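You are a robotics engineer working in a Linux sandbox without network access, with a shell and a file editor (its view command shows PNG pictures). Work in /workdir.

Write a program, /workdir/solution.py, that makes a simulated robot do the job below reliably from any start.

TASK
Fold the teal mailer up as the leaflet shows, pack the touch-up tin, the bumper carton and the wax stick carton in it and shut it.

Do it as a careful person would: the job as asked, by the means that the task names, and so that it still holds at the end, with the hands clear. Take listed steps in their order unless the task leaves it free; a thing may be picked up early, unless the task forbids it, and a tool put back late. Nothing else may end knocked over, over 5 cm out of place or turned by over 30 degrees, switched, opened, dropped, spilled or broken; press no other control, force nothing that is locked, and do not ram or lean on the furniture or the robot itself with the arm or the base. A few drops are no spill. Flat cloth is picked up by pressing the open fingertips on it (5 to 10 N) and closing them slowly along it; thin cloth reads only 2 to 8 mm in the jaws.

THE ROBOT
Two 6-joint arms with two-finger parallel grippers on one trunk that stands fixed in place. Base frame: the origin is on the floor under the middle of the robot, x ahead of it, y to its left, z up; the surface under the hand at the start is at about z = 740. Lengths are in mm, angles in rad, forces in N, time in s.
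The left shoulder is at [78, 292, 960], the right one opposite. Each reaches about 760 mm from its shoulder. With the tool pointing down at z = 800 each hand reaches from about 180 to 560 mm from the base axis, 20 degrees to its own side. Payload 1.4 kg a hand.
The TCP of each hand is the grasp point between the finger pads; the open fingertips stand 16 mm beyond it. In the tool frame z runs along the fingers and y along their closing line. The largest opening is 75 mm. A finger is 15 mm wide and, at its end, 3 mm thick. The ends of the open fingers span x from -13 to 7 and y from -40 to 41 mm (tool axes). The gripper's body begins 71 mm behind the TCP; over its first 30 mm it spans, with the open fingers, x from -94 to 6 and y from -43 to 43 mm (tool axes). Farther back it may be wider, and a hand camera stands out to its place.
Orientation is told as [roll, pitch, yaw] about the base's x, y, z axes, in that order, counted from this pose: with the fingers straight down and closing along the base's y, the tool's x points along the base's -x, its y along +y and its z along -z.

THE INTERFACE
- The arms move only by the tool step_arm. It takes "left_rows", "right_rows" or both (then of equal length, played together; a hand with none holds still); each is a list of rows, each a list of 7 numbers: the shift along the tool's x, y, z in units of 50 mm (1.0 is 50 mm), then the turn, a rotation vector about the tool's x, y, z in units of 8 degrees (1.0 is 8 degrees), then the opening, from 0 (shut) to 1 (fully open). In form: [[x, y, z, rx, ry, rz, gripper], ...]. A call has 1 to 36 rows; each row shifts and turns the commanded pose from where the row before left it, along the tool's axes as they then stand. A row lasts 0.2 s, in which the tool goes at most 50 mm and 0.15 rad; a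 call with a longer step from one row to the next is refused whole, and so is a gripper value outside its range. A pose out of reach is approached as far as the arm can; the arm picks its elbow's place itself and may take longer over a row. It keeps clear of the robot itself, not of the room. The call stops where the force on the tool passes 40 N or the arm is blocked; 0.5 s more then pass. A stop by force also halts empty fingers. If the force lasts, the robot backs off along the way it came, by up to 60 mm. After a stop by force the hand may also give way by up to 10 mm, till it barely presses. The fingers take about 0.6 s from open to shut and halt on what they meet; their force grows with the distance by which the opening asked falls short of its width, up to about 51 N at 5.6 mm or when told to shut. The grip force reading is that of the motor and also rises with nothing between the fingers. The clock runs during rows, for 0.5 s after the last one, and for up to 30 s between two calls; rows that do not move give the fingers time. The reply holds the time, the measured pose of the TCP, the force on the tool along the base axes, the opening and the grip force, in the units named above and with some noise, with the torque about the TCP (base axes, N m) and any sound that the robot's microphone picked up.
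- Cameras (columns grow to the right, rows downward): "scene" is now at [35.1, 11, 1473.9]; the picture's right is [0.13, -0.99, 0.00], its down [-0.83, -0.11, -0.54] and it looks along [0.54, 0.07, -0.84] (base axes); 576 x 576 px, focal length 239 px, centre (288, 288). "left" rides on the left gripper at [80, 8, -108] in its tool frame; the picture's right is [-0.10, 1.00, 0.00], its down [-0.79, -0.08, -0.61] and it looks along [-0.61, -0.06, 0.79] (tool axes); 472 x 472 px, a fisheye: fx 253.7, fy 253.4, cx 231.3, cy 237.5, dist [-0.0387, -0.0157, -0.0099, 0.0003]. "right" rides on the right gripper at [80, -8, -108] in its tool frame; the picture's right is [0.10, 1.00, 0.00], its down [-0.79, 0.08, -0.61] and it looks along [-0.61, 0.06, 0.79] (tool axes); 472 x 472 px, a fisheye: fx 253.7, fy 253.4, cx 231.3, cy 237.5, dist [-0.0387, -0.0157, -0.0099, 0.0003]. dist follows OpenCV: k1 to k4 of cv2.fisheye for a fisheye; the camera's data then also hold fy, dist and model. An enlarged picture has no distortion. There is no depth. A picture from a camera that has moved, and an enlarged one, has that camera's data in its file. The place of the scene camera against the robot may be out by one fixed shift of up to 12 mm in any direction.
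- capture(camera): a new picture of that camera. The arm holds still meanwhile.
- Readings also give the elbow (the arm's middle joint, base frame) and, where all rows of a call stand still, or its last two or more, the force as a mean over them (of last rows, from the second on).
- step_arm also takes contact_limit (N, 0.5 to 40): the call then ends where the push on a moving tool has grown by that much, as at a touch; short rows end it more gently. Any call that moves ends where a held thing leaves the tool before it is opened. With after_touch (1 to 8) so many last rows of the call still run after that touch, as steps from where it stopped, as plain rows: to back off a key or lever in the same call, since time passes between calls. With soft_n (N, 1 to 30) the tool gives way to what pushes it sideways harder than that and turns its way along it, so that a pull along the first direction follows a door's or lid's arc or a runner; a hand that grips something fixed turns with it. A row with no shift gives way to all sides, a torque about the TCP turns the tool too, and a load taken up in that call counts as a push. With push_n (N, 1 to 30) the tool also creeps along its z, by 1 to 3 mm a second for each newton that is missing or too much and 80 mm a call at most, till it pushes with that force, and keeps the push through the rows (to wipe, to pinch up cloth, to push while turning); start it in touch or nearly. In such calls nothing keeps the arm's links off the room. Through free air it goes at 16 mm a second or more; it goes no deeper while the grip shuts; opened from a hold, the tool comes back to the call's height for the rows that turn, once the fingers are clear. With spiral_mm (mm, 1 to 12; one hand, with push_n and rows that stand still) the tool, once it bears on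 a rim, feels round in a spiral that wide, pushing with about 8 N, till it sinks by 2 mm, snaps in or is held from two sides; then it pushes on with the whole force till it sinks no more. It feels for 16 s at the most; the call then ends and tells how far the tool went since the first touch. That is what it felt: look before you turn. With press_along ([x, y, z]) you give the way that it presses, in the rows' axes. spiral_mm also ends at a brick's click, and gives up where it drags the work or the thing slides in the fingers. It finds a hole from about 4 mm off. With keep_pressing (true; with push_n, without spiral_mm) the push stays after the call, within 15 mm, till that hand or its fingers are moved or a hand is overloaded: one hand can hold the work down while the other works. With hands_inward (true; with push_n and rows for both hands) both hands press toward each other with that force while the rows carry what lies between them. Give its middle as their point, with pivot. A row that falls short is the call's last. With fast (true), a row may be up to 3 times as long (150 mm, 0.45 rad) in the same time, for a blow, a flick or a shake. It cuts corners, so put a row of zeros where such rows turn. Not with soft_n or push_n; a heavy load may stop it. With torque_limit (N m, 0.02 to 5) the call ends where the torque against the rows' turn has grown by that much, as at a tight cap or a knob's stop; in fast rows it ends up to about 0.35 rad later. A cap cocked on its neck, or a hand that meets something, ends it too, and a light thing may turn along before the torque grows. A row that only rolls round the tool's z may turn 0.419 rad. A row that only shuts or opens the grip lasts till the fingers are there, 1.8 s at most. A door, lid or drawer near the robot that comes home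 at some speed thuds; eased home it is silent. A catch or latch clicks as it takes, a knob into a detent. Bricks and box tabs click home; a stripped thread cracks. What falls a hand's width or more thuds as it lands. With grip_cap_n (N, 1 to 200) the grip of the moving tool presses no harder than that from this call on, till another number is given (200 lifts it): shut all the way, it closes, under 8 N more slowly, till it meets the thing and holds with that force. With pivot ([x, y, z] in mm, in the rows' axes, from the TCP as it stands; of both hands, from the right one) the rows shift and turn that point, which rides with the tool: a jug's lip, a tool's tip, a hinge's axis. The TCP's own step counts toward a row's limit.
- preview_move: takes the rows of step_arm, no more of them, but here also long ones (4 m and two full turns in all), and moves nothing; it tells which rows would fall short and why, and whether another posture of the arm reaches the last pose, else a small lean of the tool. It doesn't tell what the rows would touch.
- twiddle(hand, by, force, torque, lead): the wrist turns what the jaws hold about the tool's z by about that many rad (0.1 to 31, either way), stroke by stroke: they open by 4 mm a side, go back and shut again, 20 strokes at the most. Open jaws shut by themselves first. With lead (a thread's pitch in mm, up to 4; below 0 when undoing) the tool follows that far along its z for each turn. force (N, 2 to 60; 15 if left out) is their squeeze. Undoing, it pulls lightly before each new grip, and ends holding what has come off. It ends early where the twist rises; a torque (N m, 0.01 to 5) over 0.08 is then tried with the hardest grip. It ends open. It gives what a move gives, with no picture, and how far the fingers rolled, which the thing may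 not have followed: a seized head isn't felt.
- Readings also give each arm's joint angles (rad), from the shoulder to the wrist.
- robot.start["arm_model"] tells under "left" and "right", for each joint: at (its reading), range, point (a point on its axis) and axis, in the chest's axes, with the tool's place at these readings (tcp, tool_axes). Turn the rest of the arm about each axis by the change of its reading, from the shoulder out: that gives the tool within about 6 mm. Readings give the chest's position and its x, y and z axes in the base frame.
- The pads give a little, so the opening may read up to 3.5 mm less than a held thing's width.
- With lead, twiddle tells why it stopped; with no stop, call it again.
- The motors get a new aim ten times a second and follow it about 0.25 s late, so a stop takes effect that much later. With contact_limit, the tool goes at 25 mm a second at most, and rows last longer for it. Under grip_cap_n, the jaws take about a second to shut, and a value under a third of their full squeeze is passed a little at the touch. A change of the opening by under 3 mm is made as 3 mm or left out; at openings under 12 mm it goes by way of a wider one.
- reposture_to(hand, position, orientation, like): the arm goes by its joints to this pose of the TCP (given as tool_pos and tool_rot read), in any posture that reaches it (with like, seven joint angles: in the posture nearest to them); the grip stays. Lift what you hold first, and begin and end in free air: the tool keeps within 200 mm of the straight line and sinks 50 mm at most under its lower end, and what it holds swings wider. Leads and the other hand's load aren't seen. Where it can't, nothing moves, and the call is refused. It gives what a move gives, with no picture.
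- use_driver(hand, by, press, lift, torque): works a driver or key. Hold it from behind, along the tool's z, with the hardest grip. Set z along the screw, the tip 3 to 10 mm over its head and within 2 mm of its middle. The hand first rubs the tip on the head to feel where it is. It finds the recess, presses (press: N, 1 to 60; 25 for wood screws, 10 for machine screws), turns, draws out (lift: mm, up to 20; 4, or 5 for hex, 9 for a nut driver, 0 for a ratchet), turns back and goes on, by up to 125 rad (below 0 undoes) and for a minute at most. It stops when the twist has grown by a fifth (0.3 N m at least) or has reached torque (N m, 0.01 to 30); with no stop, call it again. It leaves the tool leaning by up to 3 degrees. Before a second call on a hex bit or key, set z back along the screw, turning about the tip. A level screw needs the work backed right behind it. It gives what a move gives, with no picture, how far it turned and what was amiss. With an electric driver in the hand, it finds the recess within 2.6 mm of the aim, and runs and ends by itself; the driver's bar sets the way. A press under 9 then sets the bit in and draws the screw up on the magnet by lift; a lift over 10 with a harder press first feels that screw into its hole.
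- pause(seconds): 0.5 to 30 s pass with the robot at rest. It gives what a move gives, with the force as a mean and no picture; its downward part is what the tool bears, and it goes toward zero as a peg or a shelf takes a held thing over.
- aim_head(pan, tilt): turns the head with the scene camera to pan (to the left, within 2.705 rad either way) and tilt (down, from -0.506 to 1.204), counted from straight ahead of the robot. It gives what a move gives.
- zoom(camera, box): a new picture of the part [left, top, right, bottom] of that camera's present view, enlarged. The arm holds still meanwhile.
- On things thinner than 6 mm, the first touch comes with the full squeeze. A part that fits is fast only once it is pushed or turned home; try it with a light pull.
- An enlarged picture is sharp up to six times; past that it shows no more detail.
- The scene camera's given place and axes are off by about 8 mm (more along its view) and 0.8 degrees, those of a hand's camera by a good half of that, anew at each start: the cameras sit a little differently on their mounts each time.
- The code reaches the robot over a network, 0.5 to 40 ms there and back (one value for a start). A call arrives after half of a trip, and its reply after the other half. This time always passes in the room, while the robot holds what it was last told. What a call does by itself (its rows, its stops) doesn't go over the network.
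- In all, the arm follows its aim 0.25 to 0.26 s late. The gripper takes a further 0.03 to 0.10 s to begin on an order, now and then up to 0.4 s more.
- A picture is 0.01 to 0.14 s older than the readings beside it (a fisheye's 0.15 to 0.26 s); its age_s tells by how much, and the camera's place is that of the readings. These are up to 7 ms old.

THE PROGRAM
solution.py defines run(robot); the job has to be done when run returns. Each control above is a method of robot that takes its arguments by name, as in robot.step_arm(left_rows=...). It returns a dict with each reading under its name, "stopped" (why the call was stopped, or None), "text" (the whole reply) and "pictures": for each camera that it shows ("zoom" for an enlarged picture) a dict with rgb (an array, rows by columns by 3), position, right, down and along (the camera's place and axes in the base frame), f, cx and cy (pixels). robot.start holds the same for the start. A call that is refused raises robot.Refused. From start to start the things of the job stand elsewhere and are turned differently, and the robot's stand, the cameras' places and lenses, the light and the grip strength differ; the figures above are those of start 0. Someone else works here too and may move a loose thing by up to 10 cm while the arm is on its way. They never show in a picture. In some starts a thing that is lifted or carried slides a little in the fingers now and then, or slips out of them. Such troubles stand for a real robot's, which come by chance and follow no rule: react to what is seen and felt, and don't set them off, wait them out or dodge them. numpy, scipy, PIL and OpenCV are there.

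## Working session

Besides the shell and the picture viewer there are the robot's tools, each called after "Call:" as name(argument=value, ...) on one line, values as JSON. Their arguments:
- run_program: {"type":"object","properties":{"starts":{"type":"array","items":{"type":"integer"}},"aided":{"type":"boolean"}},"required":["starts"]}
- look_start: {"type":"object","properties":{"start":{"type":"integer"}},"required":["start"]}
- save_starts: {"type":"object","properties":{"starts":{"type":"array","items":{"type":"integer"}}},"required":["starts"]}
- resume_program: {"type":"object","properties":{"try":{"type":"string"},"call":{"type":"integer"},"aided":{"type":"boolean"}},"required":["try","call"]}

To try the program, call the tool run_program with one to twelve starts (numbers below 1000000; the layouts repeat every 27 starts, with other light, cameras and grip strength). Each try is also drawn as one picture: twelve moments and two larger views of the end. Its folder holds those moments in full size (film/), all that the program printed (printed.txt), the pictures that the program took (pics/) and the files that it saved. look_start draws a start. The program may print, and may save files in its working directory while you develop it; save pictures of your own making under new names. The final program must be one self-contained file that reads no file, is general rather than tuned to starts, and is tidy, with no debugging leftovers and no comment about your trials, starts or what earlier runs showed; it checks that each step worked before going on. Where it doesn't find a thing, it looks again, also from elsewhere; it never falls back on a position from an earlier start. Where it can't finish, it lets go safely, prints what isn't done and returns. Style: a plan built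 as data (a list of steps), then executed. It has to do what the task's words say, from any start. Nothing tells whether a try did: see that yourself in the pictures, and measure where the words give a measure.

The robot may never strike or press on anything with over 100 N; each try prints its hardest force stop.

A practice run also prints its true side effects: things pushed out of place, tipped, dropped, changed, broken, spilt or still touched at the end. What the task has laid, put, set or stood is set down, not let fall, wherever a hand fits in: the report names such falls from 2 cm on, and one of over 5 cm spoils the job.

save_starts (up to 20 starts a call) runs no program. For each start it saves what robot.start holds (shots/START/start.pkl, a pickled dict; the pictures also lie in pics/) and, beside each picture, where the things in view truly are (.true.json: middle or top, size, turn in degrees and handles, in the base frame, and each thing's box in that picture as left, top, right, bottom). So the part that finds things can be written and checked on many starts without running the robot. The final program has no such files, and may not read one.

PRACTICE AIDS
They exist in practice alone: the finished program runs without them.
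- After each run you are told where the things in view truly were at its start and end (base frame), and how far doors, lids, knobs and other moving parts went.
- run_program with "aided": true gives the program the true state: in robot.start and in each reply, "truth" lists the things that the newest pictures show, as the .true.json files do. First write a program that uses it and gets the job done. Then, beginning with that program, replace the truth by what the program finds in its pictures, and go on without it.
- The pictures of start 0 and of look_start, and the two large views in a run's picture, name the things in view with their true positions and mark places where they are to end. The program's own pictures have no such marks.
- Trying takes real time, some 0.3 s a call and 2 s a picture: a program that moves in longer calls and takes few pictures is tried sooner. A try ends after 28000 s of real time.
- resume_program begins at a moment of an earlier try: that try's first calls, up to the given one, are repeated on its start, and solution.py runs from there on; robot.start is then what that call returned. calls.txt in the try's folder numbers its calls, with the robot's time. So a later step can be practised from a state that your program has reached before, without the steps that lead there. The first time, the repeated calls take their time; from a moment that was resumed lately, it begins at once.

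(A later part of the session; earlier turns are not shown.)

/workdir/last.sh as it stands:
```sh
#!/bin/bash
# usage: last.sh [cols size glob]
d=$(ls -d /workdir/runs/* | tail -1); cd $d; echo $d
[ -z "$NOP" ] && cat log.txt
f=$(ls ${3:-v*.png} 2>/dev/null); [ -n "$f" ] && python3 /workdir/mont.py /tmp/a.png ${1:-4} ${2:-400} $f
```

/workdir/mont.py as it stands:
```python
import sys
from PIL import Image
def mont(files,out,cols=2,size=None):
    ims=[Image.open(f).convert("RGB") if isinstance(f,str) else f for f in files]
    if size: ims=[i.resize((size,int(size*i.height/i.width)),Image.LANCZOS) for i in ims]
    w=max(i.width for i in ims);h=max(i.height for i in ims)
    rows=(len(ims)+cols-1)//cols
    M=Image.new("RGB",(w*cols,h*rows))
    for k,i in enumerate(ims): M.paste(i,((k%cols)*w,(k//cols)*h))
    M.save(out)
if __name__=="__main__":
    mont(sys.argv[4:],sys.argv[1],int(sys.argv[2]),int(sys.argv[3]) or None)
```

Call:
resume_program(try="013_start0", call=15, aided=true)

```text
start 0: the program ran to its end; ended at 35 s after 14 calls; force stops 0; side effects: kit box is still touched; picture: runs/015_start0/film.png
truly, at the start (base frame, mm): teal mailer middle [440.0, 57.0, 741.0], turned -71.0 degrees; touch-up tin middle [645.0, 437.0, 751.0], turned 155.0 degrees; teal mailer inside top [444.0, 58.0, 743.0], turned -71.0 degrees; bumper carton middle [640.0, -152.0, 750.0], turned 142.0 degrees; wax stick carton middle [466.0, -243.0, 749.0], turned 179.0 degrees; teal mailer right front ear middle [397.0, -91.0, 741.0], turned to -0.0 degrees (shut 90.0, open 0.0); teal mailer front wall middle [355.0, 26.0, 741.0], turned to 0.0 degrees (shut 90.0, open 0.0); teal mailer left front ear middle [314.0, 145.0, 741.0], turned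 to -0.0 degrees (shut 90.0, open 0.0); teal mailer right outer wall middle [486.0, -74.0, 741.0], turned to -0.0 degrees (shut 90.0, open 0.0); teal mailer right wall top middle [498.0, -109.0, 741.0], turned to 0.0 degrees (shut 90.0, open 0.0); teal mailer left wall top middle [382.0, 222.0, 741.0], turned to 0.0 degrees (shut 90.0, open 0.0); teal mailer left outer wall middle [394.0, 187.0, 741.0], turned to -0.0 degrees (shut 90.0, open 0.0); teal mailer left inner wall middle [369.0, 258.0, 741.0], turned to 0.0 degrees (shut 90.0, open 0.0); teal mailer right inner wall middle [511.0, -144.0, 741.0], turned to 0.0 degrees (shut 90.0, open 0.0); teal mailer left back ear middle [483.0, 204.0, 741.0], turned to 0.0 degrees (shut 90.0, open 0.0); teal mailer right back ear middle [566.0, -32.0, 741.0], turned to 0.0 degrees (shut 90.0, open 0.0)
truly, at the end (base frame, mm): teal mailer middle [363.0, 2.0, 741.0], turned -80.0 degrees; touch-up tin middle [645.0, 437.0, 751.0], turned 155.0 degrees; teal mailer inside top [367.0, 3.0, 743.0], turned -80.0 degrees; bumper carton middle [640.0, -152.0, 750.0], turned 142.0 degrees; wax stick carton middle [495.0, -250.0, 749.0], turned 173.0 degrees; teal mailer left outer wall middle [339.0, 138.0, 742.0], turned to 0.2 degrees (shut 90.0, open 0.0); teal mailer left back ear middle [430.0, 141.0, 742.0], turned to 0.2 degrees (shut 90.0, open 0.0); teal mailer right front ear middle [297.0, -137.0, 742.0], turned to 0.4 degrees (shut 90.0, open 0.0); teal mailer front wall middle [274.0, -14.0, 741.0], turned to -0.1 degrees (shut 90.0, open 0.0); teal mailer back wall middle [453.0, 18.0, 741.0], turned to 0.0 degrees (shut 90.0, open 0.0); teal mailer left wall top middle [333.0, 175.0, 742.0], turned to 0.1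 degrees (shut 90.0, open 0.0); teal mailer right outer wall middle [388.0, -134.0, 742.0], turned to 0.0 degrees (shut 90.0, open 0.0); teal mailer left front ear middle [253.0, 109.0, 741.0], turned to 0.0 degrees (shut 90.0, open 0.0); teal mailer left inner wall middle [326.0, 212.0, 742.0], turned to -0.0 degrees (shut 90.0, open 0.0); teal mailer right wall top middle [394.0, -171.0, 742.0], turned to 0.2 degrees (shut 90.0, open 0.0); teal mailer left lid wing middle [520.0, 149.0, 742.0], turned to 0.2 degrees (shut 90.0, open 0.0)
truly, parts that move: teal mailer right front ear turns from 90 (shut) to 0 (open) degrees: -0 at the start, -0 to 0.4 on the way, 0.4 at the end; teal mailer front wall turns from 90 (shut) to 0 (open) degrees: 0 at the start, -0.1 to 12.3 on the way, -0.1 at the end; teal mailer left front ear turns from 90 (shut) to 0 (open) degrees: -0 at the start, -0 to -0 on the way, 0 at the end; teal mailer right outer wall turns from 90 (shut) to 0 (open) degrees: -0 at the start, -0 to 0.1 on the way, 0 at the end; teal mailer right wall top turns from 90 (shut) to 0 (open) degrees: 0 at the start, 0 to 0.2 on the way, 0.2 at the end; teal mailer left wall top turns from 90 (shut) to 0 (open) degrees: 0 at the start, 0 to 0.1 on the way, 0.1 at the end; teal mailer left outer wall turns from 90 (shut) to 0 (open) degrees: -0 at the start, -0 to 0.2 on the way, 0.2 at the end; teal mailer left inner wall turns from 90 (shut) to 0 (open) degrees: 0 at the start, 0 to 0 on the way, -0 at the end
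```

```bash
cd /workdir; ./last.sh 4 350 | cut -c1-150
```

```text
/workdir/runs/015_start0
sight left 148 0.15 [ 2.4  6.  -2.1] [ 2.1  0.2 -1.9]
sight right 167 0.12 [ 6.1 -3.2 -1.7] [-2.5 -1.6  1.8]
!! 23  ["right hand out of reach, approached as far as the arm can:row 2 (row 2: the arm would meet the robot's body; short by 5.0 mm and 0.017 rad)"]
[24]  m[353, 6, 741] -85 t0 
[25] 10 m[356, 5, 741] -84 t0 fw=5
[25] 10 r tip [  89.3 -121.3   12.6] e [4.6 2.  0.8] w [-0.9 -0.2 -0.1] F [-0.5 -3.6 -6.5] gap 75.0
[26] 20 m[357, 4, 742] -83 t0 fw=12
[26] 20 r tip [  91.2 -117.9   22.3] e [ 6.4  2.2 -0.9] w [-0.9 -0.4 -0.1] F [ 0.6 -3.7 -7.9] gap 75.0
[27] 30 m[362, 2, 742] -81 t0 fw=12
[27] 30 r tip [  93.5 -113.9   31.7] e [ 8.7  1.  -2.4] w [-1.5 -0.3 -0.2] F [ 1.  -3.1 -7.2] gap 75.0
[28] 45 m[363, 2, 741] -80 t0 
[28] 45 r tip [ 76.7 -89.5  52.8] e [-7.4 15.6  7.1] w [ 2.1 -3.2 -0.5] F [ 0.8 -1.5 -3.5] gap 74.6
```

View /tmp/a.png

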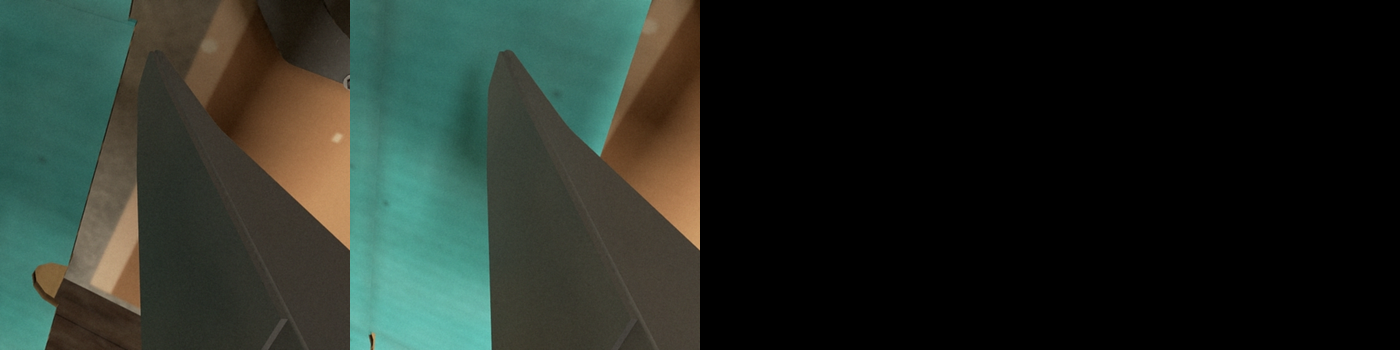

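```bash
cd /workdir; ls; cat kin.py; cat vis0.py
```

```text
an1.py
an2.py
an3.py
an4.py
e1.py
e2.py
e3.py
e4.py
e5.py
e6.py
geo1.py
kin.py
last.sh
lib0.py
lib1.py
mk.sh
mont.py
pics
rect.py
runs
shots
solution.py
start0
vis0.py
import numpy as np
from scipy.spatial.transform import Rotation as Rot
def rodr(a,t):
    K=np.array([[0,-a[2],a[1]],[a[2],0,-a[0]],[-a[1],a[0],0]])
    return np.eye(3)+np.sin(t)*K+(1-np.cos(t))*K@K
class Chain:
    def __init__(s,m,chest=(0,0,960)):
        s.keep=[i for i,r in enumerate(m['range']) if r[1]>r[0]]
        k=s.keep
        s.q0=np.array(m['at'])[k]; s.lim=np.array(m['range'])[k]
        s.pt=np.array(m['point'])[k]+chest; s.ax=np.array(m['axis'])[k]; s.ax/=np.linalg.norm(s.ax,axis=1)[:,None]
        s.tcp=np.array(m['tcp'])+chest; s.R=Rot.from_matrix(np.array(m['tool_axes']).T).as_matrix()
    def fk(s,q,full=False):
        R=np.eye(3); t=np.zeros(3); A=[];P=[]
        for a,p,d in zip(s.ax,s.pt,q-s.q0):
            A.append(R@a); P.append(R@p+t)
            r=rodr(a,d); t=t+R@(p-r@p); R=R@r
        p=R@s.tcp+t; A=np.array(A); P=np.array(P)
        if full: return p,R@s.R,np.vstack([np.cross(A,p-P).T,A.T]),P
        return p,R@s.R
    def ik(s,p,R,q,n=30,clip=True):
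        q=np.array(q,float)
        for i in range(n):
            p1,R1,J,_=s.fk(q,True)
            e=np.r_[p-p1,200*Rot.from_matrix(R@R1.T).as_rotvec()]
            if np.linalg.norm(e)<0.01: break
            J=J*np.array([1,1,1,200,200,200])[:,None]
            d=np.linalg.solve(J.T@J+4*np.eye(6),J.T@e); d*=min(1,0.4/np.abs(d).max())
            q=q+d
            if clip: q=np.clip(q,s.lim[:,0],s.lim[:,1])
        return q,np.linalg.norm(e)
import numpy as np, cv2
from scipy.spatial.transform import Rotation as Rot
from scipy.ndimage import map_coordinates
HALF=[(0,-114.5),(6,-116),(10,-120),(11,-125.3),(100.5,-125.3),(100.5,-123.5),(129,-121.5),(153,-107),(153,-64),(149.5,-60.3),(101,-60.3),(101,-57),(106,-57),(110,-58),(174,-58),(174,-54),(247.5,-51),
(247.5,51),(174,54),(174,58),(110,58),(106,57),(101,57),(101,60.3),(149.5,60.3),(153,64),(153,107),(129,121.5),(100.5,123.5),(100.5,125.3),(93,125.5),(93,128),(100,128.5),(110,132),(120,137.5),(130,146),(140,156.5),(152.5,173),(152.5,207.5),(93,229),(93,235),(88,235),(88,276),(86,285.5),(81,292.5),(74,296.5),(66,298),(0,298)]
def outline():
    return np.array(HALF+[(-u,v) for u,v in HALF[::-1]][1:-1],float)
def samples(step=5):
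    P=[];N=[]
    polys=[outline()]+[np.array([(su*95,sv*18),(su*100,sv*18),(su*100,sv*42),(su*95,sv*42)],float) for su in(1,-1) for sv in(1,-1)]
    for k,o in enumerate(polys):
        area=np.sum(o[:,0]*np.roll(o[:,1],-1)-o[:,1]*np.roll(o[:,0],-1))
        for a,b in zip(o,np.roll(o,-1,0)):
            L=np.linalg.norm(b-a)
            if L<8: continue
            t=(b-a)/L; n=np.array([t[1],-t[0]])*np.sign(area)*(1 if k==0 else -1)
            m=max(1,int((L-4)/step))
            for s in (np.arange(m)+.5)/m*(L-4)+2:
                p=a+t*s
                if k>0 or(abs(abs(p[1])-59)<3 and 100<abs(p[0])<157): continue
                if abs(p[0])>246 and 16<abs(p[1])<44: continue
                P.append(p);N.append(n)
    return np.array(P),np.array(N)
class Cam:
    def __init__(s,pic):
        s.pic=pic; s.p=np.array(pic['position'],float)
        s.R=Rot.from_matrix(np.array([pic['right'],pic['down'],pic['along']],float).T).as_matrix()
        s.f=np.array([pic['f'],pic.get('fy',pic['f'])]); s.c=np.array([pic['cx'],pic['cy']]); s.k=pic.get('dist')
    def pix(s,X):
        if s.k is None: return s.c+s.f*X[...,:2]/np.maximum(X[...,2:],1)
        r=np.linalg.norm(X[...,:2],axis=-1,keepdims=True)+1e-9; t=np.arctan2(r,X[...,2:]); k=s.k; t2=np.minimum(t,1.3)**2
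        return s.c+s.f*X[...,:2]/r*t*(1+t2*(k[0]+t2*(k[1]+t2*(k[2]+t2*k[3]))))
    def proj(s,P): return s.pix((P-s.p)@s.R)
def teal(rgb):
    x=cv2.GaussianBlur(rgb.astype(np.float32),(0,0),0.7)
    return (x[...,1]-x[...,0])/(x[...,1]+x[...,0]+12),x
def fit(cam,Rm,tm,off=0.5,dbg=None):
    """Rm,tm: mailer -> camera"""
    T,x=teal(cam.pic['rgb']); P,N=samples(); P=np.c_[P,np.zeros(len(P))]; N=np.c_[N,np.zeros(len(P))]
    G=x[...,1]-x[...,0]; H,W=T.shape
    for w in (24,16,10,6,4,3,3):
        q=cam.pix(P@Rm.T+tm); t=cam.pix((P+np.c_[-N[:,1],N[:,0],N[:,2]])@Rm.T+tm)-q; n=np.c_[t[:,1],-t[:,0]]; n/=np.linalg.norm(n,axis=1)[:,None]
        n*=np.sign(np.sum(n*(cam.pix((P+N)@Rm.T+tm)-q),1))[:,None]
        s=np.arange(-w-3,w+3.01,.5); S=q[:,None]+s[None,:,None]*n[:,None]-off
        g=map_coordinates(G,[S[...,1],S[...,0]],order=1,cval=0); tt=map_coordinates(T,[S[...,1],S[...,0]],order=1,cval=0)
        i=np.arange(6,len(s)-6); ins=tt[:,i-6]; out=tt[:,i+6]
        sc=(g[:,i-1]-g[:,i+1])*((ins>0.12)&(out<-0.06))
        j=sc.argmax(1); ar=np.arange(len(j)); ok=sc[ar,j]>3; k=i[j]
        mid=(g[ar,k-6]+g[ar,k+6])/2
        d=s[k]+(g[ar,k]-mid)/np.maximum(sc[ar,j],1e-3); ok&=np.abs(d-s[k])<2
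        tgt=q+d[:,None]*n
        for it in range(4):
            X=P@Rm.T+tm; q=cam.pix(X); r=np.sum((tgt-q)*n,1)
            J=np.stack([np.sum((cam.pix(X+e*.1)-q)*n,1)/.1 for e in np.eye(3)],1); J=np.c_[J,np.cross(X,J)]
            wt=ok/(1+(r/(w/5))**2)
            dx=np.linalg.solve(J.T@(J*wt[:,None])+np.diag([1e-3]*3+[10]*3),J.T@(r*wt))
            dR=Rot.from_rotvec(dx[3:]).as_matrix(); Rm=dR@Rm; tm=dR@tm+dx[:3]
    scale=np.abs(np.sum((cam.pix((P+N)@Rm.T+tm)-q)*n,1))
    return Rm,tm,ok,r,scale,tgt
```

```bash
cd /workdir; cat lib1.py; cat mk.sh last.sh; cat e5.py; cat e6.py
```

```text
import numpy as np, re, time, pickle, math, cv2
from scipy.spatial.transform import Rotation as Rot
from PIL import Image
np.set_printoptions(precision=1,suppress=True,linewidth=170)
R0=np.diag([-1.,1.,-1.]); D=np.pi/180; HANDS=('left','right')
def rpy(r): return Rot.from_euler('xyz',r).as_matrix()@R0
def rz(a): return Rot.from_euler('z',a*D).as_matrix()
def ry(a): return Rot.from_euler('y',a*D).as_matrix()
def rx(a): return Rot.from_euler('x',a*D).as_matrix()
def rv(R): return Rot.from_matrix(R).as_rotvec()
def vr(v): return Rot.from_rotvec(v).as_matrix()
def A(*x): return np.array(x,float)
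def T(R=np.eye(3),p=(0,0,0)):
    M=np.eye(4); M[:3,:3]=R; M[:3,3]=p; return M
inv=np.linalg.inv
def ap(M,P): return np.asarray(P,float)@M[:3,:3].T+M[:3,3]
def ori(cam,lean=0,to=0):
    """camera side towards azimuth cam; fingers lean by `lean` so that they point towards azimuth `to`"""
    return vr(A(np.sin(to*D),-np.cos(to*D),0)*lean*D)@rz(cam-180)@R0
def at(p,R,tip=(0,0,16)): return T(R,A(*p)-R@A(*tip))
def mix(M,N,t): return T(M[:3,:3]@vr(t*rv(M[:3,:3].T@N[:3,:3])),M[:3,3]+t*(N[:3,3]-M[:3,3]))
class Arm:
    def __init__(s,h,r):
        s.h=h; s.c=Chain(r['arm_model'][h]); s.read(r)
        s.cmd=s.now.copy(); s.sent=s.now.copy(); s.want=s.now.copy(); s.qd=s.q.copy(); s.off=np.zeros(6); s.g=r[h+'_finger_gap']/75
        s.dp=A(8,22,13,13,15,14)*1e-3; s.dm=-A(8,27,18,16,18,14)*1e-3; s.corr=np.eye(4); s.load=np.zeros(3); s.K=A(80,80,80,12,10,10); s.tip=A(0,0,16)
    def read(s,r):
        h=s.h; s.now=T(rpy(r[h+'_tool_rot']),r[h+'_tool_pos']); s.F=A(*r[h+'_wrist_force']); s.gap=r[h+'_finger_gap']
        s.q=s.c.ik(s.now[:3,3],s.now[:3,:3],np.array(r[h+'_joint angles'])[s.c.keep],clip=False)[0]
    def ik(s,M,q):
        q,e=s.c.ik(M[:3,3],M[:3,:3],q,n=60)
        if e>1: print('UNREACH',s.h,M[:3,3],round(e,1),q*57.3)
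        return q
    def row(s,qc,g):
        if s.load.any():
            p,R,J,_=s.c.fk(s.qd,True); qc=qc+(J[:3].T@s.load+J[3:].T@np.cross(R@s.tip,s.load))/1000/s.K
        qc=np.clip(qc,s.c.lim[:,0]+.01,s.c.lim[:,1]-.01)
        p,R=s.c.fk(qc); N=T(R,p); d=inv(s.cmd)@N
        k=min(1,49/(np.linalg.norm(d[:3,3])+1e-9),0.148/(np.linalg.norm(rv(d[:3,:3]))+1e-9))
        t=d[:3,3]*k; w=rv(d[:3,:3])*k; s.cmd=s.cmd@T(vr(w),t); s.g=g
        return [*map(float,t/50),*map(float,w/(8*D)),float(np.clip(g,0,1))]
    def follow(s,M,g,comp=True):
        q=s.ik(M,s.qd); d=q-s.qd; s.qd=q; s.want=M
        if comp:
            s.off=np.where(d>0,np.minimum(s.off+d*8,np.maximum(s.dp,s.off)),np.maximum(s.off+d*8,np.minimum(s.dm,s.off)))
        return s.row(q+s.off,g)
    def trim(s):
        e=s.qd-s.q; lag=s.off+e
        s.off=np.where(e>.0012,np.maximum(lag,s.dp),np.where(e<-.0012,np.minimum(lag,s.dm),s.off))
        s.off=np.clip(s.off,s.dm*2,s.dp*2)
        return s.row(s.qd+s.off,s.g)
    def err(s):
        tip=A(0,0,16); return ap(s.now,tip)-ap(s.want,tip),rv(s.now[:3,:3]@s.want[:3,:3].T)/D
    def true(s): return s.corr@s.now
class Bot:
    def __init__(s,robot):
        s.robot=robot; s.r=robot.start; s.truth=s.r.get('truth',[])
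        s.a={h:Arm(h,s.r) for h in HANDS}; s.L=s.a['left']; s.R=s.a['right']; s.n=0; s.k=0; s.data=[]
    def play(s,rows,**kw):
        N=len(next(iter(rows.values())))
        for i in range(0,N,36):
            part={h:rows[h][i:i+36] for h in rows}
            s.r=r=s.robot.step_arm(**{h+'_rows':part[h] for h in rows},**kw); s.n+=1
            for a in s.a.values(): a.read(r)
            s.truth=r.get('truth',s.truth)
            for a in s.a.values(): s.data.append((a.h,a.q,a.cmd,a.F,r[a.h+'_torque']))
            odd=[k+':'+str(v) for k,v in r.items() if not(k.startswith(('left_','right_','chest','head','left joints','right joints','stop')) or k in('text','clock','pictures','truth'))]
            if r['stopped'] or odd: print('!!',s.n,r['stopped'] or '',[o[:160] for o in odd])
            short={h:re.search(r'row (\d+):.*?short by ([\d.]+) mm and ([\d.]+) rad',r.get(h+' hand out of reach, approached as far as the arm can','')) for h in rows}
            last=min([int(m[1]) for m in short.values() if m]+[99])
            for h in rows:
                a=s.a[h]
                for k,x in enumerate(part[h][:last]):
                    t=A(*x[:3])*50; w=A(*x[3:6])*8*D; f=1
                    if short[h] and k==last-1:
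                        f=1-(float(short[h][2])/np.linalg.norm(t) if np.linalg.norm(t)>100*np.linalg.norm(w) else float(short[h][3])/(np.linalg.norm(w)+1e-9))
                    a.sent=a.sent@T(vr(w*max(f,0)),t*max(f,0))
                if r['stopped']: a.sent=a.now.copy()
            if last<99 or r['stopped']:
                for h in rows:
                    a=s.a[h]; a.cmd=a.sent.copy(); a.want=a.now.copy(); a.qd=a.q.copy(); a.off=a.ik(a.cmd,a.q)-a.q
                s.fault=True; return False
        return True
    def go(s,left=None,right=None,step=25,turn=6,hold=1,trim=0,tol=0.8,comp=True,**kw):
        """each of left/right: pose, (pose,g) or list of them, in the true frame"""
        ways={}
        for h,w in(('left',left),('right',right)):
            if w is None: continue
            a=s.a[h]; M=a.want; g=a.g; f=a.load; o=[]
            for x in (w if isinstance(w,list) else [w]):
                x=x if isinstance(x,tuple) else (x,None)
                if x[0] is not None: M=inv(a.corr)@x[0]
                if x[1] is not None: g=x[1]
                if len(x)>2: f=a.corr[:3,:3].T@A(*x[2])
                o.append((M,g,f))
            ways[h]=o
        n=None
        for h,w in ways.items():
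            M=s.a[h].want; m=[]
            for N,g,f in w:
                d=inv(M)@N; m.append(max(1,math.ceil(np.linalg.norm(d[:3,3])/step),math.ceil(np.linalg.norm(rv(d[:3,:3]))/D/turn))); M=N
            n=m if n is None else [max(a,b) for a,b in zip(n,m)]
        rows={}
        for h,w in ways.items():
            a=s.a[h]; rows[h]=[]; M=a.want; g0=a.g
            for (N,g,f),k in zip(w,n):
                f0=a.load
                for i in range(k):
                    t=(i+1)/k; a.load=f0+(f-f0)*t; rows[h].append(a.follow(mix(M,N,t),g0+(g-g0)*t,comp))
                M=N; g0=g
            rows[h]+=[a.row(a.qd+a.off,a.g) for i in range(hold)]
        if not s.play(rows,**kw): return False
        for i in range(trim):
            bad=[h for h in ways if np.linalg.norm(s.a[h].err()[0])>tol]
            if not bad: break
            s.play({h:[s.a[h].trim(),[0]*6+[s.a[h].g]] for h in bad})
    def press(s,n=3,**F):
        rows={h:[] for h in F}
        for h,f in F.items():
            a=s.a[h]; f0=a.load; f=a.corr[:3,:3].T@A(*f)
            for i in range(n): a.load=f0+(f-f0)*(i+1)/n; rows[h].append(a.row(a.qd+a.off,a.g))
            rows[h].append([0]*6+[a.g])
        s.play(rows)
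    def show(s,h,tag='',M=np.eye(4),tip=(0,0,16)):
        a=s.a[h]; e,w=a.err()
        print(f'[{s.n}]',tag,h[0],'tip',ap(inv(M)@a.true(),tip),'e',M[:3,:3].T@e,'w',w,'F',M[:3,:3].T@a.F,'gap',a.gap)
    def parts(s): return {t['name'].replace('teal mailer','m').strip():t for t in s.truth}
    def ang(s,tag='',only=None):
        P=s.parts(); o=''
        if 'm' in P: o=f"m{[int(v) for v in P['m']['centre']]} {P['m']['yaw']:.0f} t{P['m']['tilt']} "
        Z={''.join(w[0] for w in k.split()[1:]):t['now'] for k,t in sorted(P.items()) if 'now' in t}
        print(f'[{s.n}]',tag,o+' '.join(f"{k}={v:.0f}" for k,v in Z.items() if abs(v)>=1)); return Z
    def snap(s,name=None,cam='scene',box=None):
        if box is None: r=s.robot.capture(camera=cam); pic=r['pictures'][cam]
        else: r=s.robot.zoom(camera=cam,box=[float(b) for b in box]); pic=r['pictures']['zoom']
        s.n+=1; s.truth=r.get('truth',s.truth)
        if name:
            Image.fromarray(pic['rgb']).save(name+'.png')
            pickle.dump(dict(pic=pic,r={k:v for k,v in s.r.items() if k!='pictures'},truth=s.truth),open(name+'.pkl','wb'))
        return pic
    def look(s,P,half=150,name=None):
        if not hasattr(s,'sc'): s.sc=s.snap()
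        c=s.sc; d=np.array(P)-c['position']; z=d@c['along']; s.k+=1
        u=c['cx']+c['f']*(d@c['right'])/z; v=c['cy']+c['f']*(d@c['down'])/z; w=c['f']*half/z
        return s.snap(name or f'v{s.k:02d}','scene',[u-w,v-w,u+w,v+w])
    def mailer(s):
        m=s.parts()['m']; return T(rz(m['yaw']),[*m['centre'][:2],740])
    def sight(s,h,M):
        a=s.a[h]; s.play({h:[[0]*6+[a.g]]}); cam=Cam(s.snap(None,h)); C=T(cam.R,cam.p); G=inv(a.corr@C)@M@T(p=(0,0,2.7))
        Rm,tm,ok,r,_,_=fit(cam,G[:3,:3],G[:3,3])
        a.corr=M@T(p=(0,0,2.7))@inv(T(Rm,tm))@inv(C)
        print('sight',h,ok.sum(),np.median(np.abs(r[ok])).round(2),ap(a.true(),(0,0,16))-ap(a.now,(0,0,16)),rv(a.corr[:3,:3])/D)
    def tipview(s,h,tip=(0,0,16),half=40):
        c=s.robot.start['pictures'].get(h) if not hasattr(s,'hc') else None
        sg=1 if h=='left' else -1
        Rc=np.array([[-.1*sg,1,0],[-.79,-.08*sg,-.61],[-.61,-.06*sg,.79]]); X=Rc@(A(*tip)-A(80,8*sg,-108))
        r=np.hypot(X[0],X[1]); t=np.arctan2(r,X[2]); u=231+253*t*X[0]/r; v=237+253*t*X[1]/r; s.k+=1
        return s.snap(f'v{s.k:02d}',h,[u-half,v-half,u+half,v+half])
    def view(s,h):
        s.k+=1; return s.snap(f'v{s.k:02d}',h)
_log=open('log.txt','w')
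def print(*a,**k):
    _log.write(' '.join(str(x) for x in a)+'\n'); _log.flush()
def save(b,name):
    r=b.robot; b.robot=None; pickle.dump(dict(vars(b),a={h:dict(vars(a),c=vars(a.c)) for h,a in b.a.items()},L=None,R=None,data=[]),open(name+'.ck','wb')); b.robot=r; print('SAVED',name,b.n)
def load(robot,path):
    b=Bot.__new__(Bot); d=pickle.load(open(path,'rb')); vars(b).update(d); b.robot=robot; b.a={}
    for h,v in d['a'].items():
        a=Arm.__new__(Arm); vars(a).update(v); a.c=Chain.__new__(Chain); vars(a.c).update(v['c']); b.a[h]=a
    b.L=b.a['left']; b.R=b.a['right']; b.k=0; return b
#!/bin/bash
cd /workdir; cat kin.py vis0.py lib1.py "$@" > solution.py
#!/bin/bash
# usage: last.sh [cols size glob]
d=$(ls -d /workdir/runs/* | tail -1); cd $d; echo $d
[ -z "$NOP" ] && cat log.txt
f=$(ls ${3:-v*.png} 2>/dev/null); [ -n "$f" ] && python3 /workdir/mont.py /tmp/a.png ${1:-4} ${2:-400} $f
def drag(b,M,N,pts=((-120,0),(120,0))):
    RR={'left':ori(250),'right':ori(290)}
    P=dict(zip(HANDS,pts))
    b.go(**{h:(M@at((*P[h],30),RR[h]),0) for h in HANDS},hold=2)
    for h in HANDS: b.sight(h,M)
    b.go(**{h:M@at((*P[h],1),RR[h]) for h in HANDS},step=10)
    b.press(left=(0,0,-6),right=(0,0,-6))
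    ts=np.linspace(0,1,9)[1:]; w={}
    for h in HANDS:
        d=ap(N,(*P[h],0))-ap(M,(*P[h],0)); d=d/np.linalg.norm(d)*2.5
        w[h]=[(mix(M,N,t)@at((*P[h],1),RR[h]),None,d+A(0,0,-6)) for t in ts]
    b.go(**w,step=8)
    for h in HANDS: b.show(h,'dragged',N)
    b.ang()
    b.press(left=(0,0,0),right=(0,0,0))
    b.go(**{h:N@at((*P[h],40),RR[h]) for h in HANDS}); b.ang()
def run(robot):
    b=Bot(robot); M=b.mailer()
    drag(b,M,T(rz(-91),(328,0,740)))
    M=b.mailer(); Rm=M[:3,:3]; b.M=M
    b.go(left=(M@at((-200,0,150),ori(250)),1),right=M@at((70,-100,30),ori(0,0,90)))
    b.sight('right',M); b.look(ap(M,(0,50,0)),300)
    save(b,'c1')
    for z in (-5,-15,-25):
        b.go(right=M@at((70,-105,z),ori(0,0,90)),step=5); b.ang(z); b.look(ap(M,(0,50,0)),300)
    b.go(right=M@at((70,-105,30),ori(0,0,90)),step=5); b.ang('back')
    M=b.mailer()
    b.go(left=(M@at((-60,35,40),ori(270)),1)); b.sight('left',M); b.go(left=M@at((-60,35,1),ori(270)),step=10); b.press(left=(0,0,-12))
    RR=ori(0,40,90)
    def arc(a,r,u=70): return (u,-56.4-r*np.cos(a*D),r*np.sin(a*D))
    b.go(right=M@at((70,-145,12),RR)); b.sight('right',M)
    b.go(right=[M@at((70,-140,-15),RR),M@at((70,-110,-15),RR)],step=8); b.view('right')
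    a0=-10
    for top in (20,45,70,90,110,130,150):
        b.go(right=[M@at(arc(a,55,70),RR) for a in np.arange(a0,top+1,5)]); b.ang(top); b.show('right',top,M)
        a0=max(-10,top-60)
        b.go(right=[M@at(arc(a,55,70),RR) for a in np.arange(top,a0-1,-10)]); b.ang('rel')
        b.go(right=(None,None),hold=15); b.ang('later')
        if top in(90,150): b.view('right')
def run(robot):
    b=load(robot,'/workdir/runs/013_start0/c1.ck'); M=b.M; Rm=M[:3,:3]; tip=(-8,37.5,-8); b.R.tip=A(*tip)
    RR=ori(0,26,90); RL=ori(270,12,0)
    b.go(left=(M@at((-75,30,40),RL),0),right=(M@at((85,-140,40),RR,tip),1)); b.sight('left',M); b.sight('right',M)
    b.go(left=M@at((-75,30,1),RL),step=10); b.press(left=(0,0,-15))
    def arc(a,r,u=85): return (u,-56.4-r*np.cos(a*D),r*np.sin(a*D))
    def frc(a,fr,ft): return Rm@A(0,fr*np.cos(a*D)+ft*np.sin(a*D),-fr*np.sin(a*D)+ft*np.cos(a*D))
    b.go(right=[M@at((85,-133,0),RR,tip),M@at((85,-124,0),RR,tip)],step=8); b.tipview('right',tip,60); b.ang()
    a0=0
    for top in (10,20,30,45):
        b.go(right=[(M@at(arc(a,68),RR,tip),None,frc(a,4,2)) for a in np.arange(a0,top+1,2.5)]); z=b.ang(top); b.show('right',top,M,tip); a0=top
    b.tipview('right',tip,60)
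    if z['fw']<10: return
    b.go(right=(M@at(arc(45,90),RR,tip),None,A(0,0,0))); b.ang('rel')
    tip=(0,37.5,16); b.R.tip=A(*tip)
    b.go(right=[M@at((85,-140,0),RR,tip),M@at((85,-115,0),RR,tip)]); a0=0
    for top in (70,90,110,130,150):
        b.go(right=[M@at(arc(a,52),RR,tip) for a in np.arange(a0,top+1,5)]); b.ang(top); b.show('right',top,M,tip)
        a0=max(0,top-70)
        b.go(right=[M@at(arc(a,56),RR,tip) for a in np.arange(top,a0-1,-10)]); b.ang('rel')
        b.go(right=(None,None),hold=15); b.ang('later')
        if top in(90,150): b.view('right')
    robot.pause(seconds=20); b.go(right=(None,None)); b.ang('much later')
```

View /workdir/start0/pics/000_scene.png

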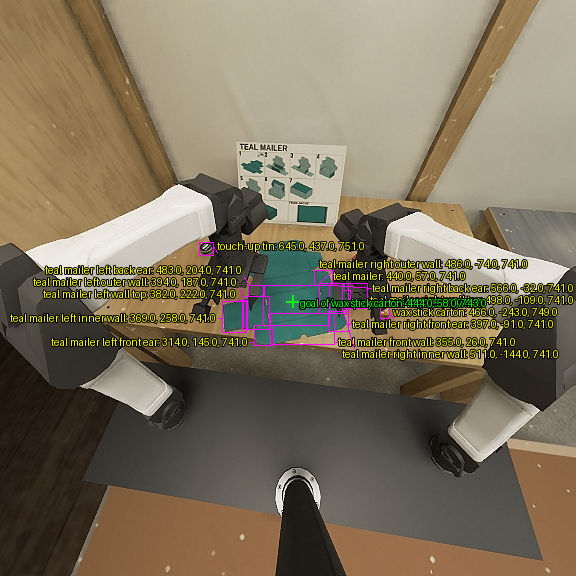

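```bash
cd /workdir; ls runs; ls runs/002_start0 runs/002_start0/pics | head -60; cat shots/0/pics/000_scene.true.json | head -c 3500
```

```text
002_start0
003_start0
004_start0
005_start0
006_start0
007_start0
008_start0
009_start0
010_start0
011_start0
012_start0
013_start0
014_start0
015_start0
runs/002_start0:
calls.txt
film
film.png
leaf.png
pics
printed.txt
solution.py

runs/002_start0/pics:
000_left.json
000_left.png
000_right.json
000_right.png
000_scene.json
000_scene.png
001_zoom.json
001_zoom.png
002_zoom.json
002_zoom.png
003_zoom.json
003_zoom.png
004_zoom.json
004_zoom.png
005_zoom.json
005_zoom.png
{"time_s": 0.0, "things": [{"name": "teal mailer", "centre": [440.0, 57.0, 741.0], "size": [206.0, 113.0, 3.0], "yaw": -71.0, "tilt": 0, "foot_top_z": [740.0, 743.0], "box": [263, 285, 329, 325]}, {"name": "touch-up tin", "centre": [645.0, 437.0, 751.0], "size": [54.0, 54.0, 22.0], "yaw": 155.0, "tilt": 0, "foot_top_z": [740.0, 762.0], "box": [199, 242, 213, 255]}, {"name": "teal mailer inside", "top": [444.0, 58.0, 743.0], "size": [162.0, 86.0], "yaw": -71.0}, {"name": "bumper carton", "centre": [640.0, -152.0, 750.0], "size": [70.0, 45.0, 20.0], "yaw": 142.0, "tilt": 0, "foot_top_z": [740.0, 760.0]}, {"name": "wax stick carton", "centre": [466.0, -243.0, 749.0], "size": [80.0, 28.0, 19.0], "yaw": 179.0, "tilt": 0, "foot_top_z": [740.0, 759.0], "box": [380, 307, 389, 318]}, {"name": "teal mailer right front ear", "centre": [397.0, -91.0, 741.0], "handles": [[407.0, -108.0, 741.0]], "moves": "turns", "axis": [-0.94, -0.33, 0.0], "pivot": [387.0, -68.0, 741.0], "now": -0.0, "shut_open": [90.0, 0.0], "box": [328, 311, 348, 331]}, {"name": "teal mailer front wall", "centre": [355.0, 26.0, 741.0], "moves": "turns", "axis": [-0.33, 0.94, 0.0], "pivot": [387.0, 38.0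, 741.0], "now": 0.0, "shut_open": [90.0, 0.0], "box": [270, 313, 334, 344]}, {"name": "teal mailer left front ear", "centre": [314.0, 145.0, 741.0], "handles": [[311.0, 164.0, 741.0]], "moves": "turns", "axis": [0.94, 0.33, 0.0], "pivot": [320.0, 120.0, 741.0], "now": -0.0, "shut_open": [90.0, 0.0], "box": [254, 325, 273, 345]}, {"name": "teal mailer right outer wall", "centre": [486.0, -74.0, 741.0], "moves": "turns", "axis": [-0.94, -0.33, 0.0], "pivot": [474.0, -41.0, 741.0], "now": -0.0, "shut_open": [90.0, 0.0], "box": [319, 283, 348, 313]}, {"name": "teal mailer right wall top", "centre": [498.0, -109.0, 741.0], "moves": "turns", "axis": [-0.94, -0.33, 0.0], "pivot": [497.0, -106.0, 741.0], "now": 0.0, "shut_open": [90.0, 0.0], "box": [342, 290, 350, 308]}, {"name": "teal mailer left wall top", "centre": [382.0, 222.0, 741.0], "moves": "turns", "axis": [0.94, 0.33, 0.0], "pivot": [383.0, 219.0, 741.0], "now": 0.0, "shut_open": [90.0, 0.0], "box": [242, 300, 247, 329]}, {"name": "teal mailer left outer wall", "centre": [394.0, 187.0, 741.0], "moves": "turns", "axis": [0.94, 0.33, 0.0], "pivot": [406.0, 154.0, 741.0], "now": -0.0, "shut_open": [90.0, 0.0], "box": [243, 296, 269, 329]}, {"name": "teal mailer left inner wall", "centre": [369.0, 258.0, 741.0], "handles": [[361.0, 282.0, 741.0]], "moves": "turns", "axis": [0.94, 0.33, 0.0], "pivot": [381.0, 226.0, 741.0], "now": 0.0, "shut_open": [90.0, 0.0], "box": [222, 301, 246, 332]}, {"name": "teal mailer right inner wall", "centre": [511.0, -144.0, 741.0], "handles": [[520.0, -169.0, 741.0]], "moves": "turns", "axis": [-0.94, -0.33, 0.0], "pivot": [500.0, -112.0, 741.0], "now": 0.0, "shut_open": [90.0, 0.0], "box": [342, 283, 367, 308]}, {"name": "teal mailer left back ear", "centre": [483.0, 204.0, 741.0], "handles":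 [[473.0, 221.0, 741.0]], "moves": "turns", "axis": [0.94, 0.33, 0.0], "pivot": [494.0, 181.0, 741.0], "now": 0.0, "shut_open": [90.0, 0.0], "box": [248, 285, 264, 296]}, {"name": "teal mailer right back ear", "centre": [566.0, -32.0, 741.0], "handles": [[569.0, -51.0, 741.0]], "moves": "turns", "axis": [-0.94, -0.33, 0.0], "pivot": [560.0, -7.0, 741.0], "now": 0.0, "shut_open": [90.0, 0.0], "box": [314, 270, 332, 285]}]}
```

View /workdir/runs/002_start0/leaf.png

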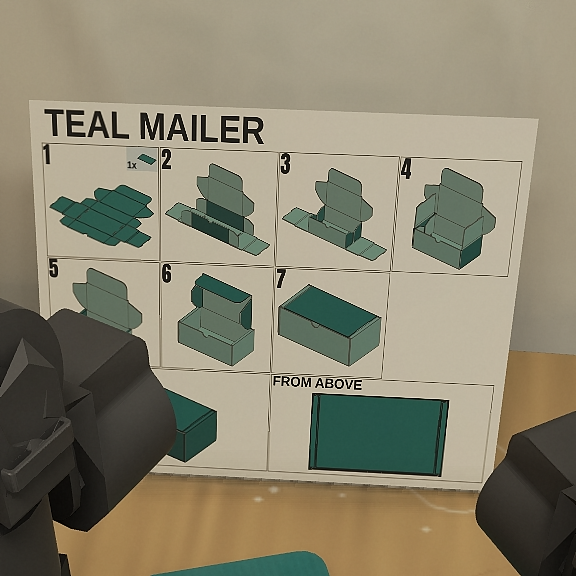

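```bash
cd /workdir; python3 mont.py /tmp/a.png 3 500 runs/002_start0/pics/00[1-5]_zoom.png; ls runs/013_start0 runs/015_start0; cat runs/015_start0/log.txt
```

```text
runs/013_start0:
c1.ck
calls.txt
film
film.png
log.txt
pics
printed.txt
solution.py
v01.pkl
v01.png
v02.pkl
v02.png
v03.pkl
v03.png
v04.pkl
v04.png
v05.pkl
v05.png
v06.pkl
v06.png
v07.pkl
v07.png

runs/015_start0:
calls.txt
film
film.png
log.txt
pics
printed.txt
solution.py
v01.pkl
v01.png
v02.pkl
v02.png
sight left 148 0.15 [ 2.4  6.  -2.1] [ 2.1  0.2 -1.9]
sight right 167 0.12 [ 6.1 -3.2 -1.7] [-2.5 -1.6  1.8]
!! 23  ["right hand out of reach, approached as far as the arm can:row 2 (row 2: the arm would meet the robot's body; short by 5.0 mm and 0.017 rad)"]
[24]  m[353, 6, 741] -85 t0 
[25] 10 m[356, 5, 741] -84 t0 fw=5
[25] 10 r tip [  89.3 -121.3   12.6] e [4.6 2.  0.8] w [-0.9 -0.2 -0.1] F [-0.5 -3.6 -6.5] gap 75.0
[26] 20 m[357, 4, 742] -83 t0 fw=12
[26] 20 r tip [  91.2 -117.9   22.3] e [ 6.4  2.2 -0.9] w [-0.9 -0.4 -0.1] F [ 0.6 -3.7 -7.9] gap 75.0
[27] 30 m[362, 2, 742] -81 t0 fw=12
[27] 30 r tip [  93.5 -113.9   31.7] e [ 8.7  1.  -2.4] w [-1.5 -0.3 -0.2] F [ 1.  -3.1 -7.2] gap 75.0
[28] 45 m[363, 2, 741] -80 t0 
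[28] 45 r tip [ 76.7 -89.5  52.8] e [-7.4 15.6  7.1] w [ 2.1 -3.2 -0.5] F [ 0.8 -1.5 -3.5] gap 74.6
```

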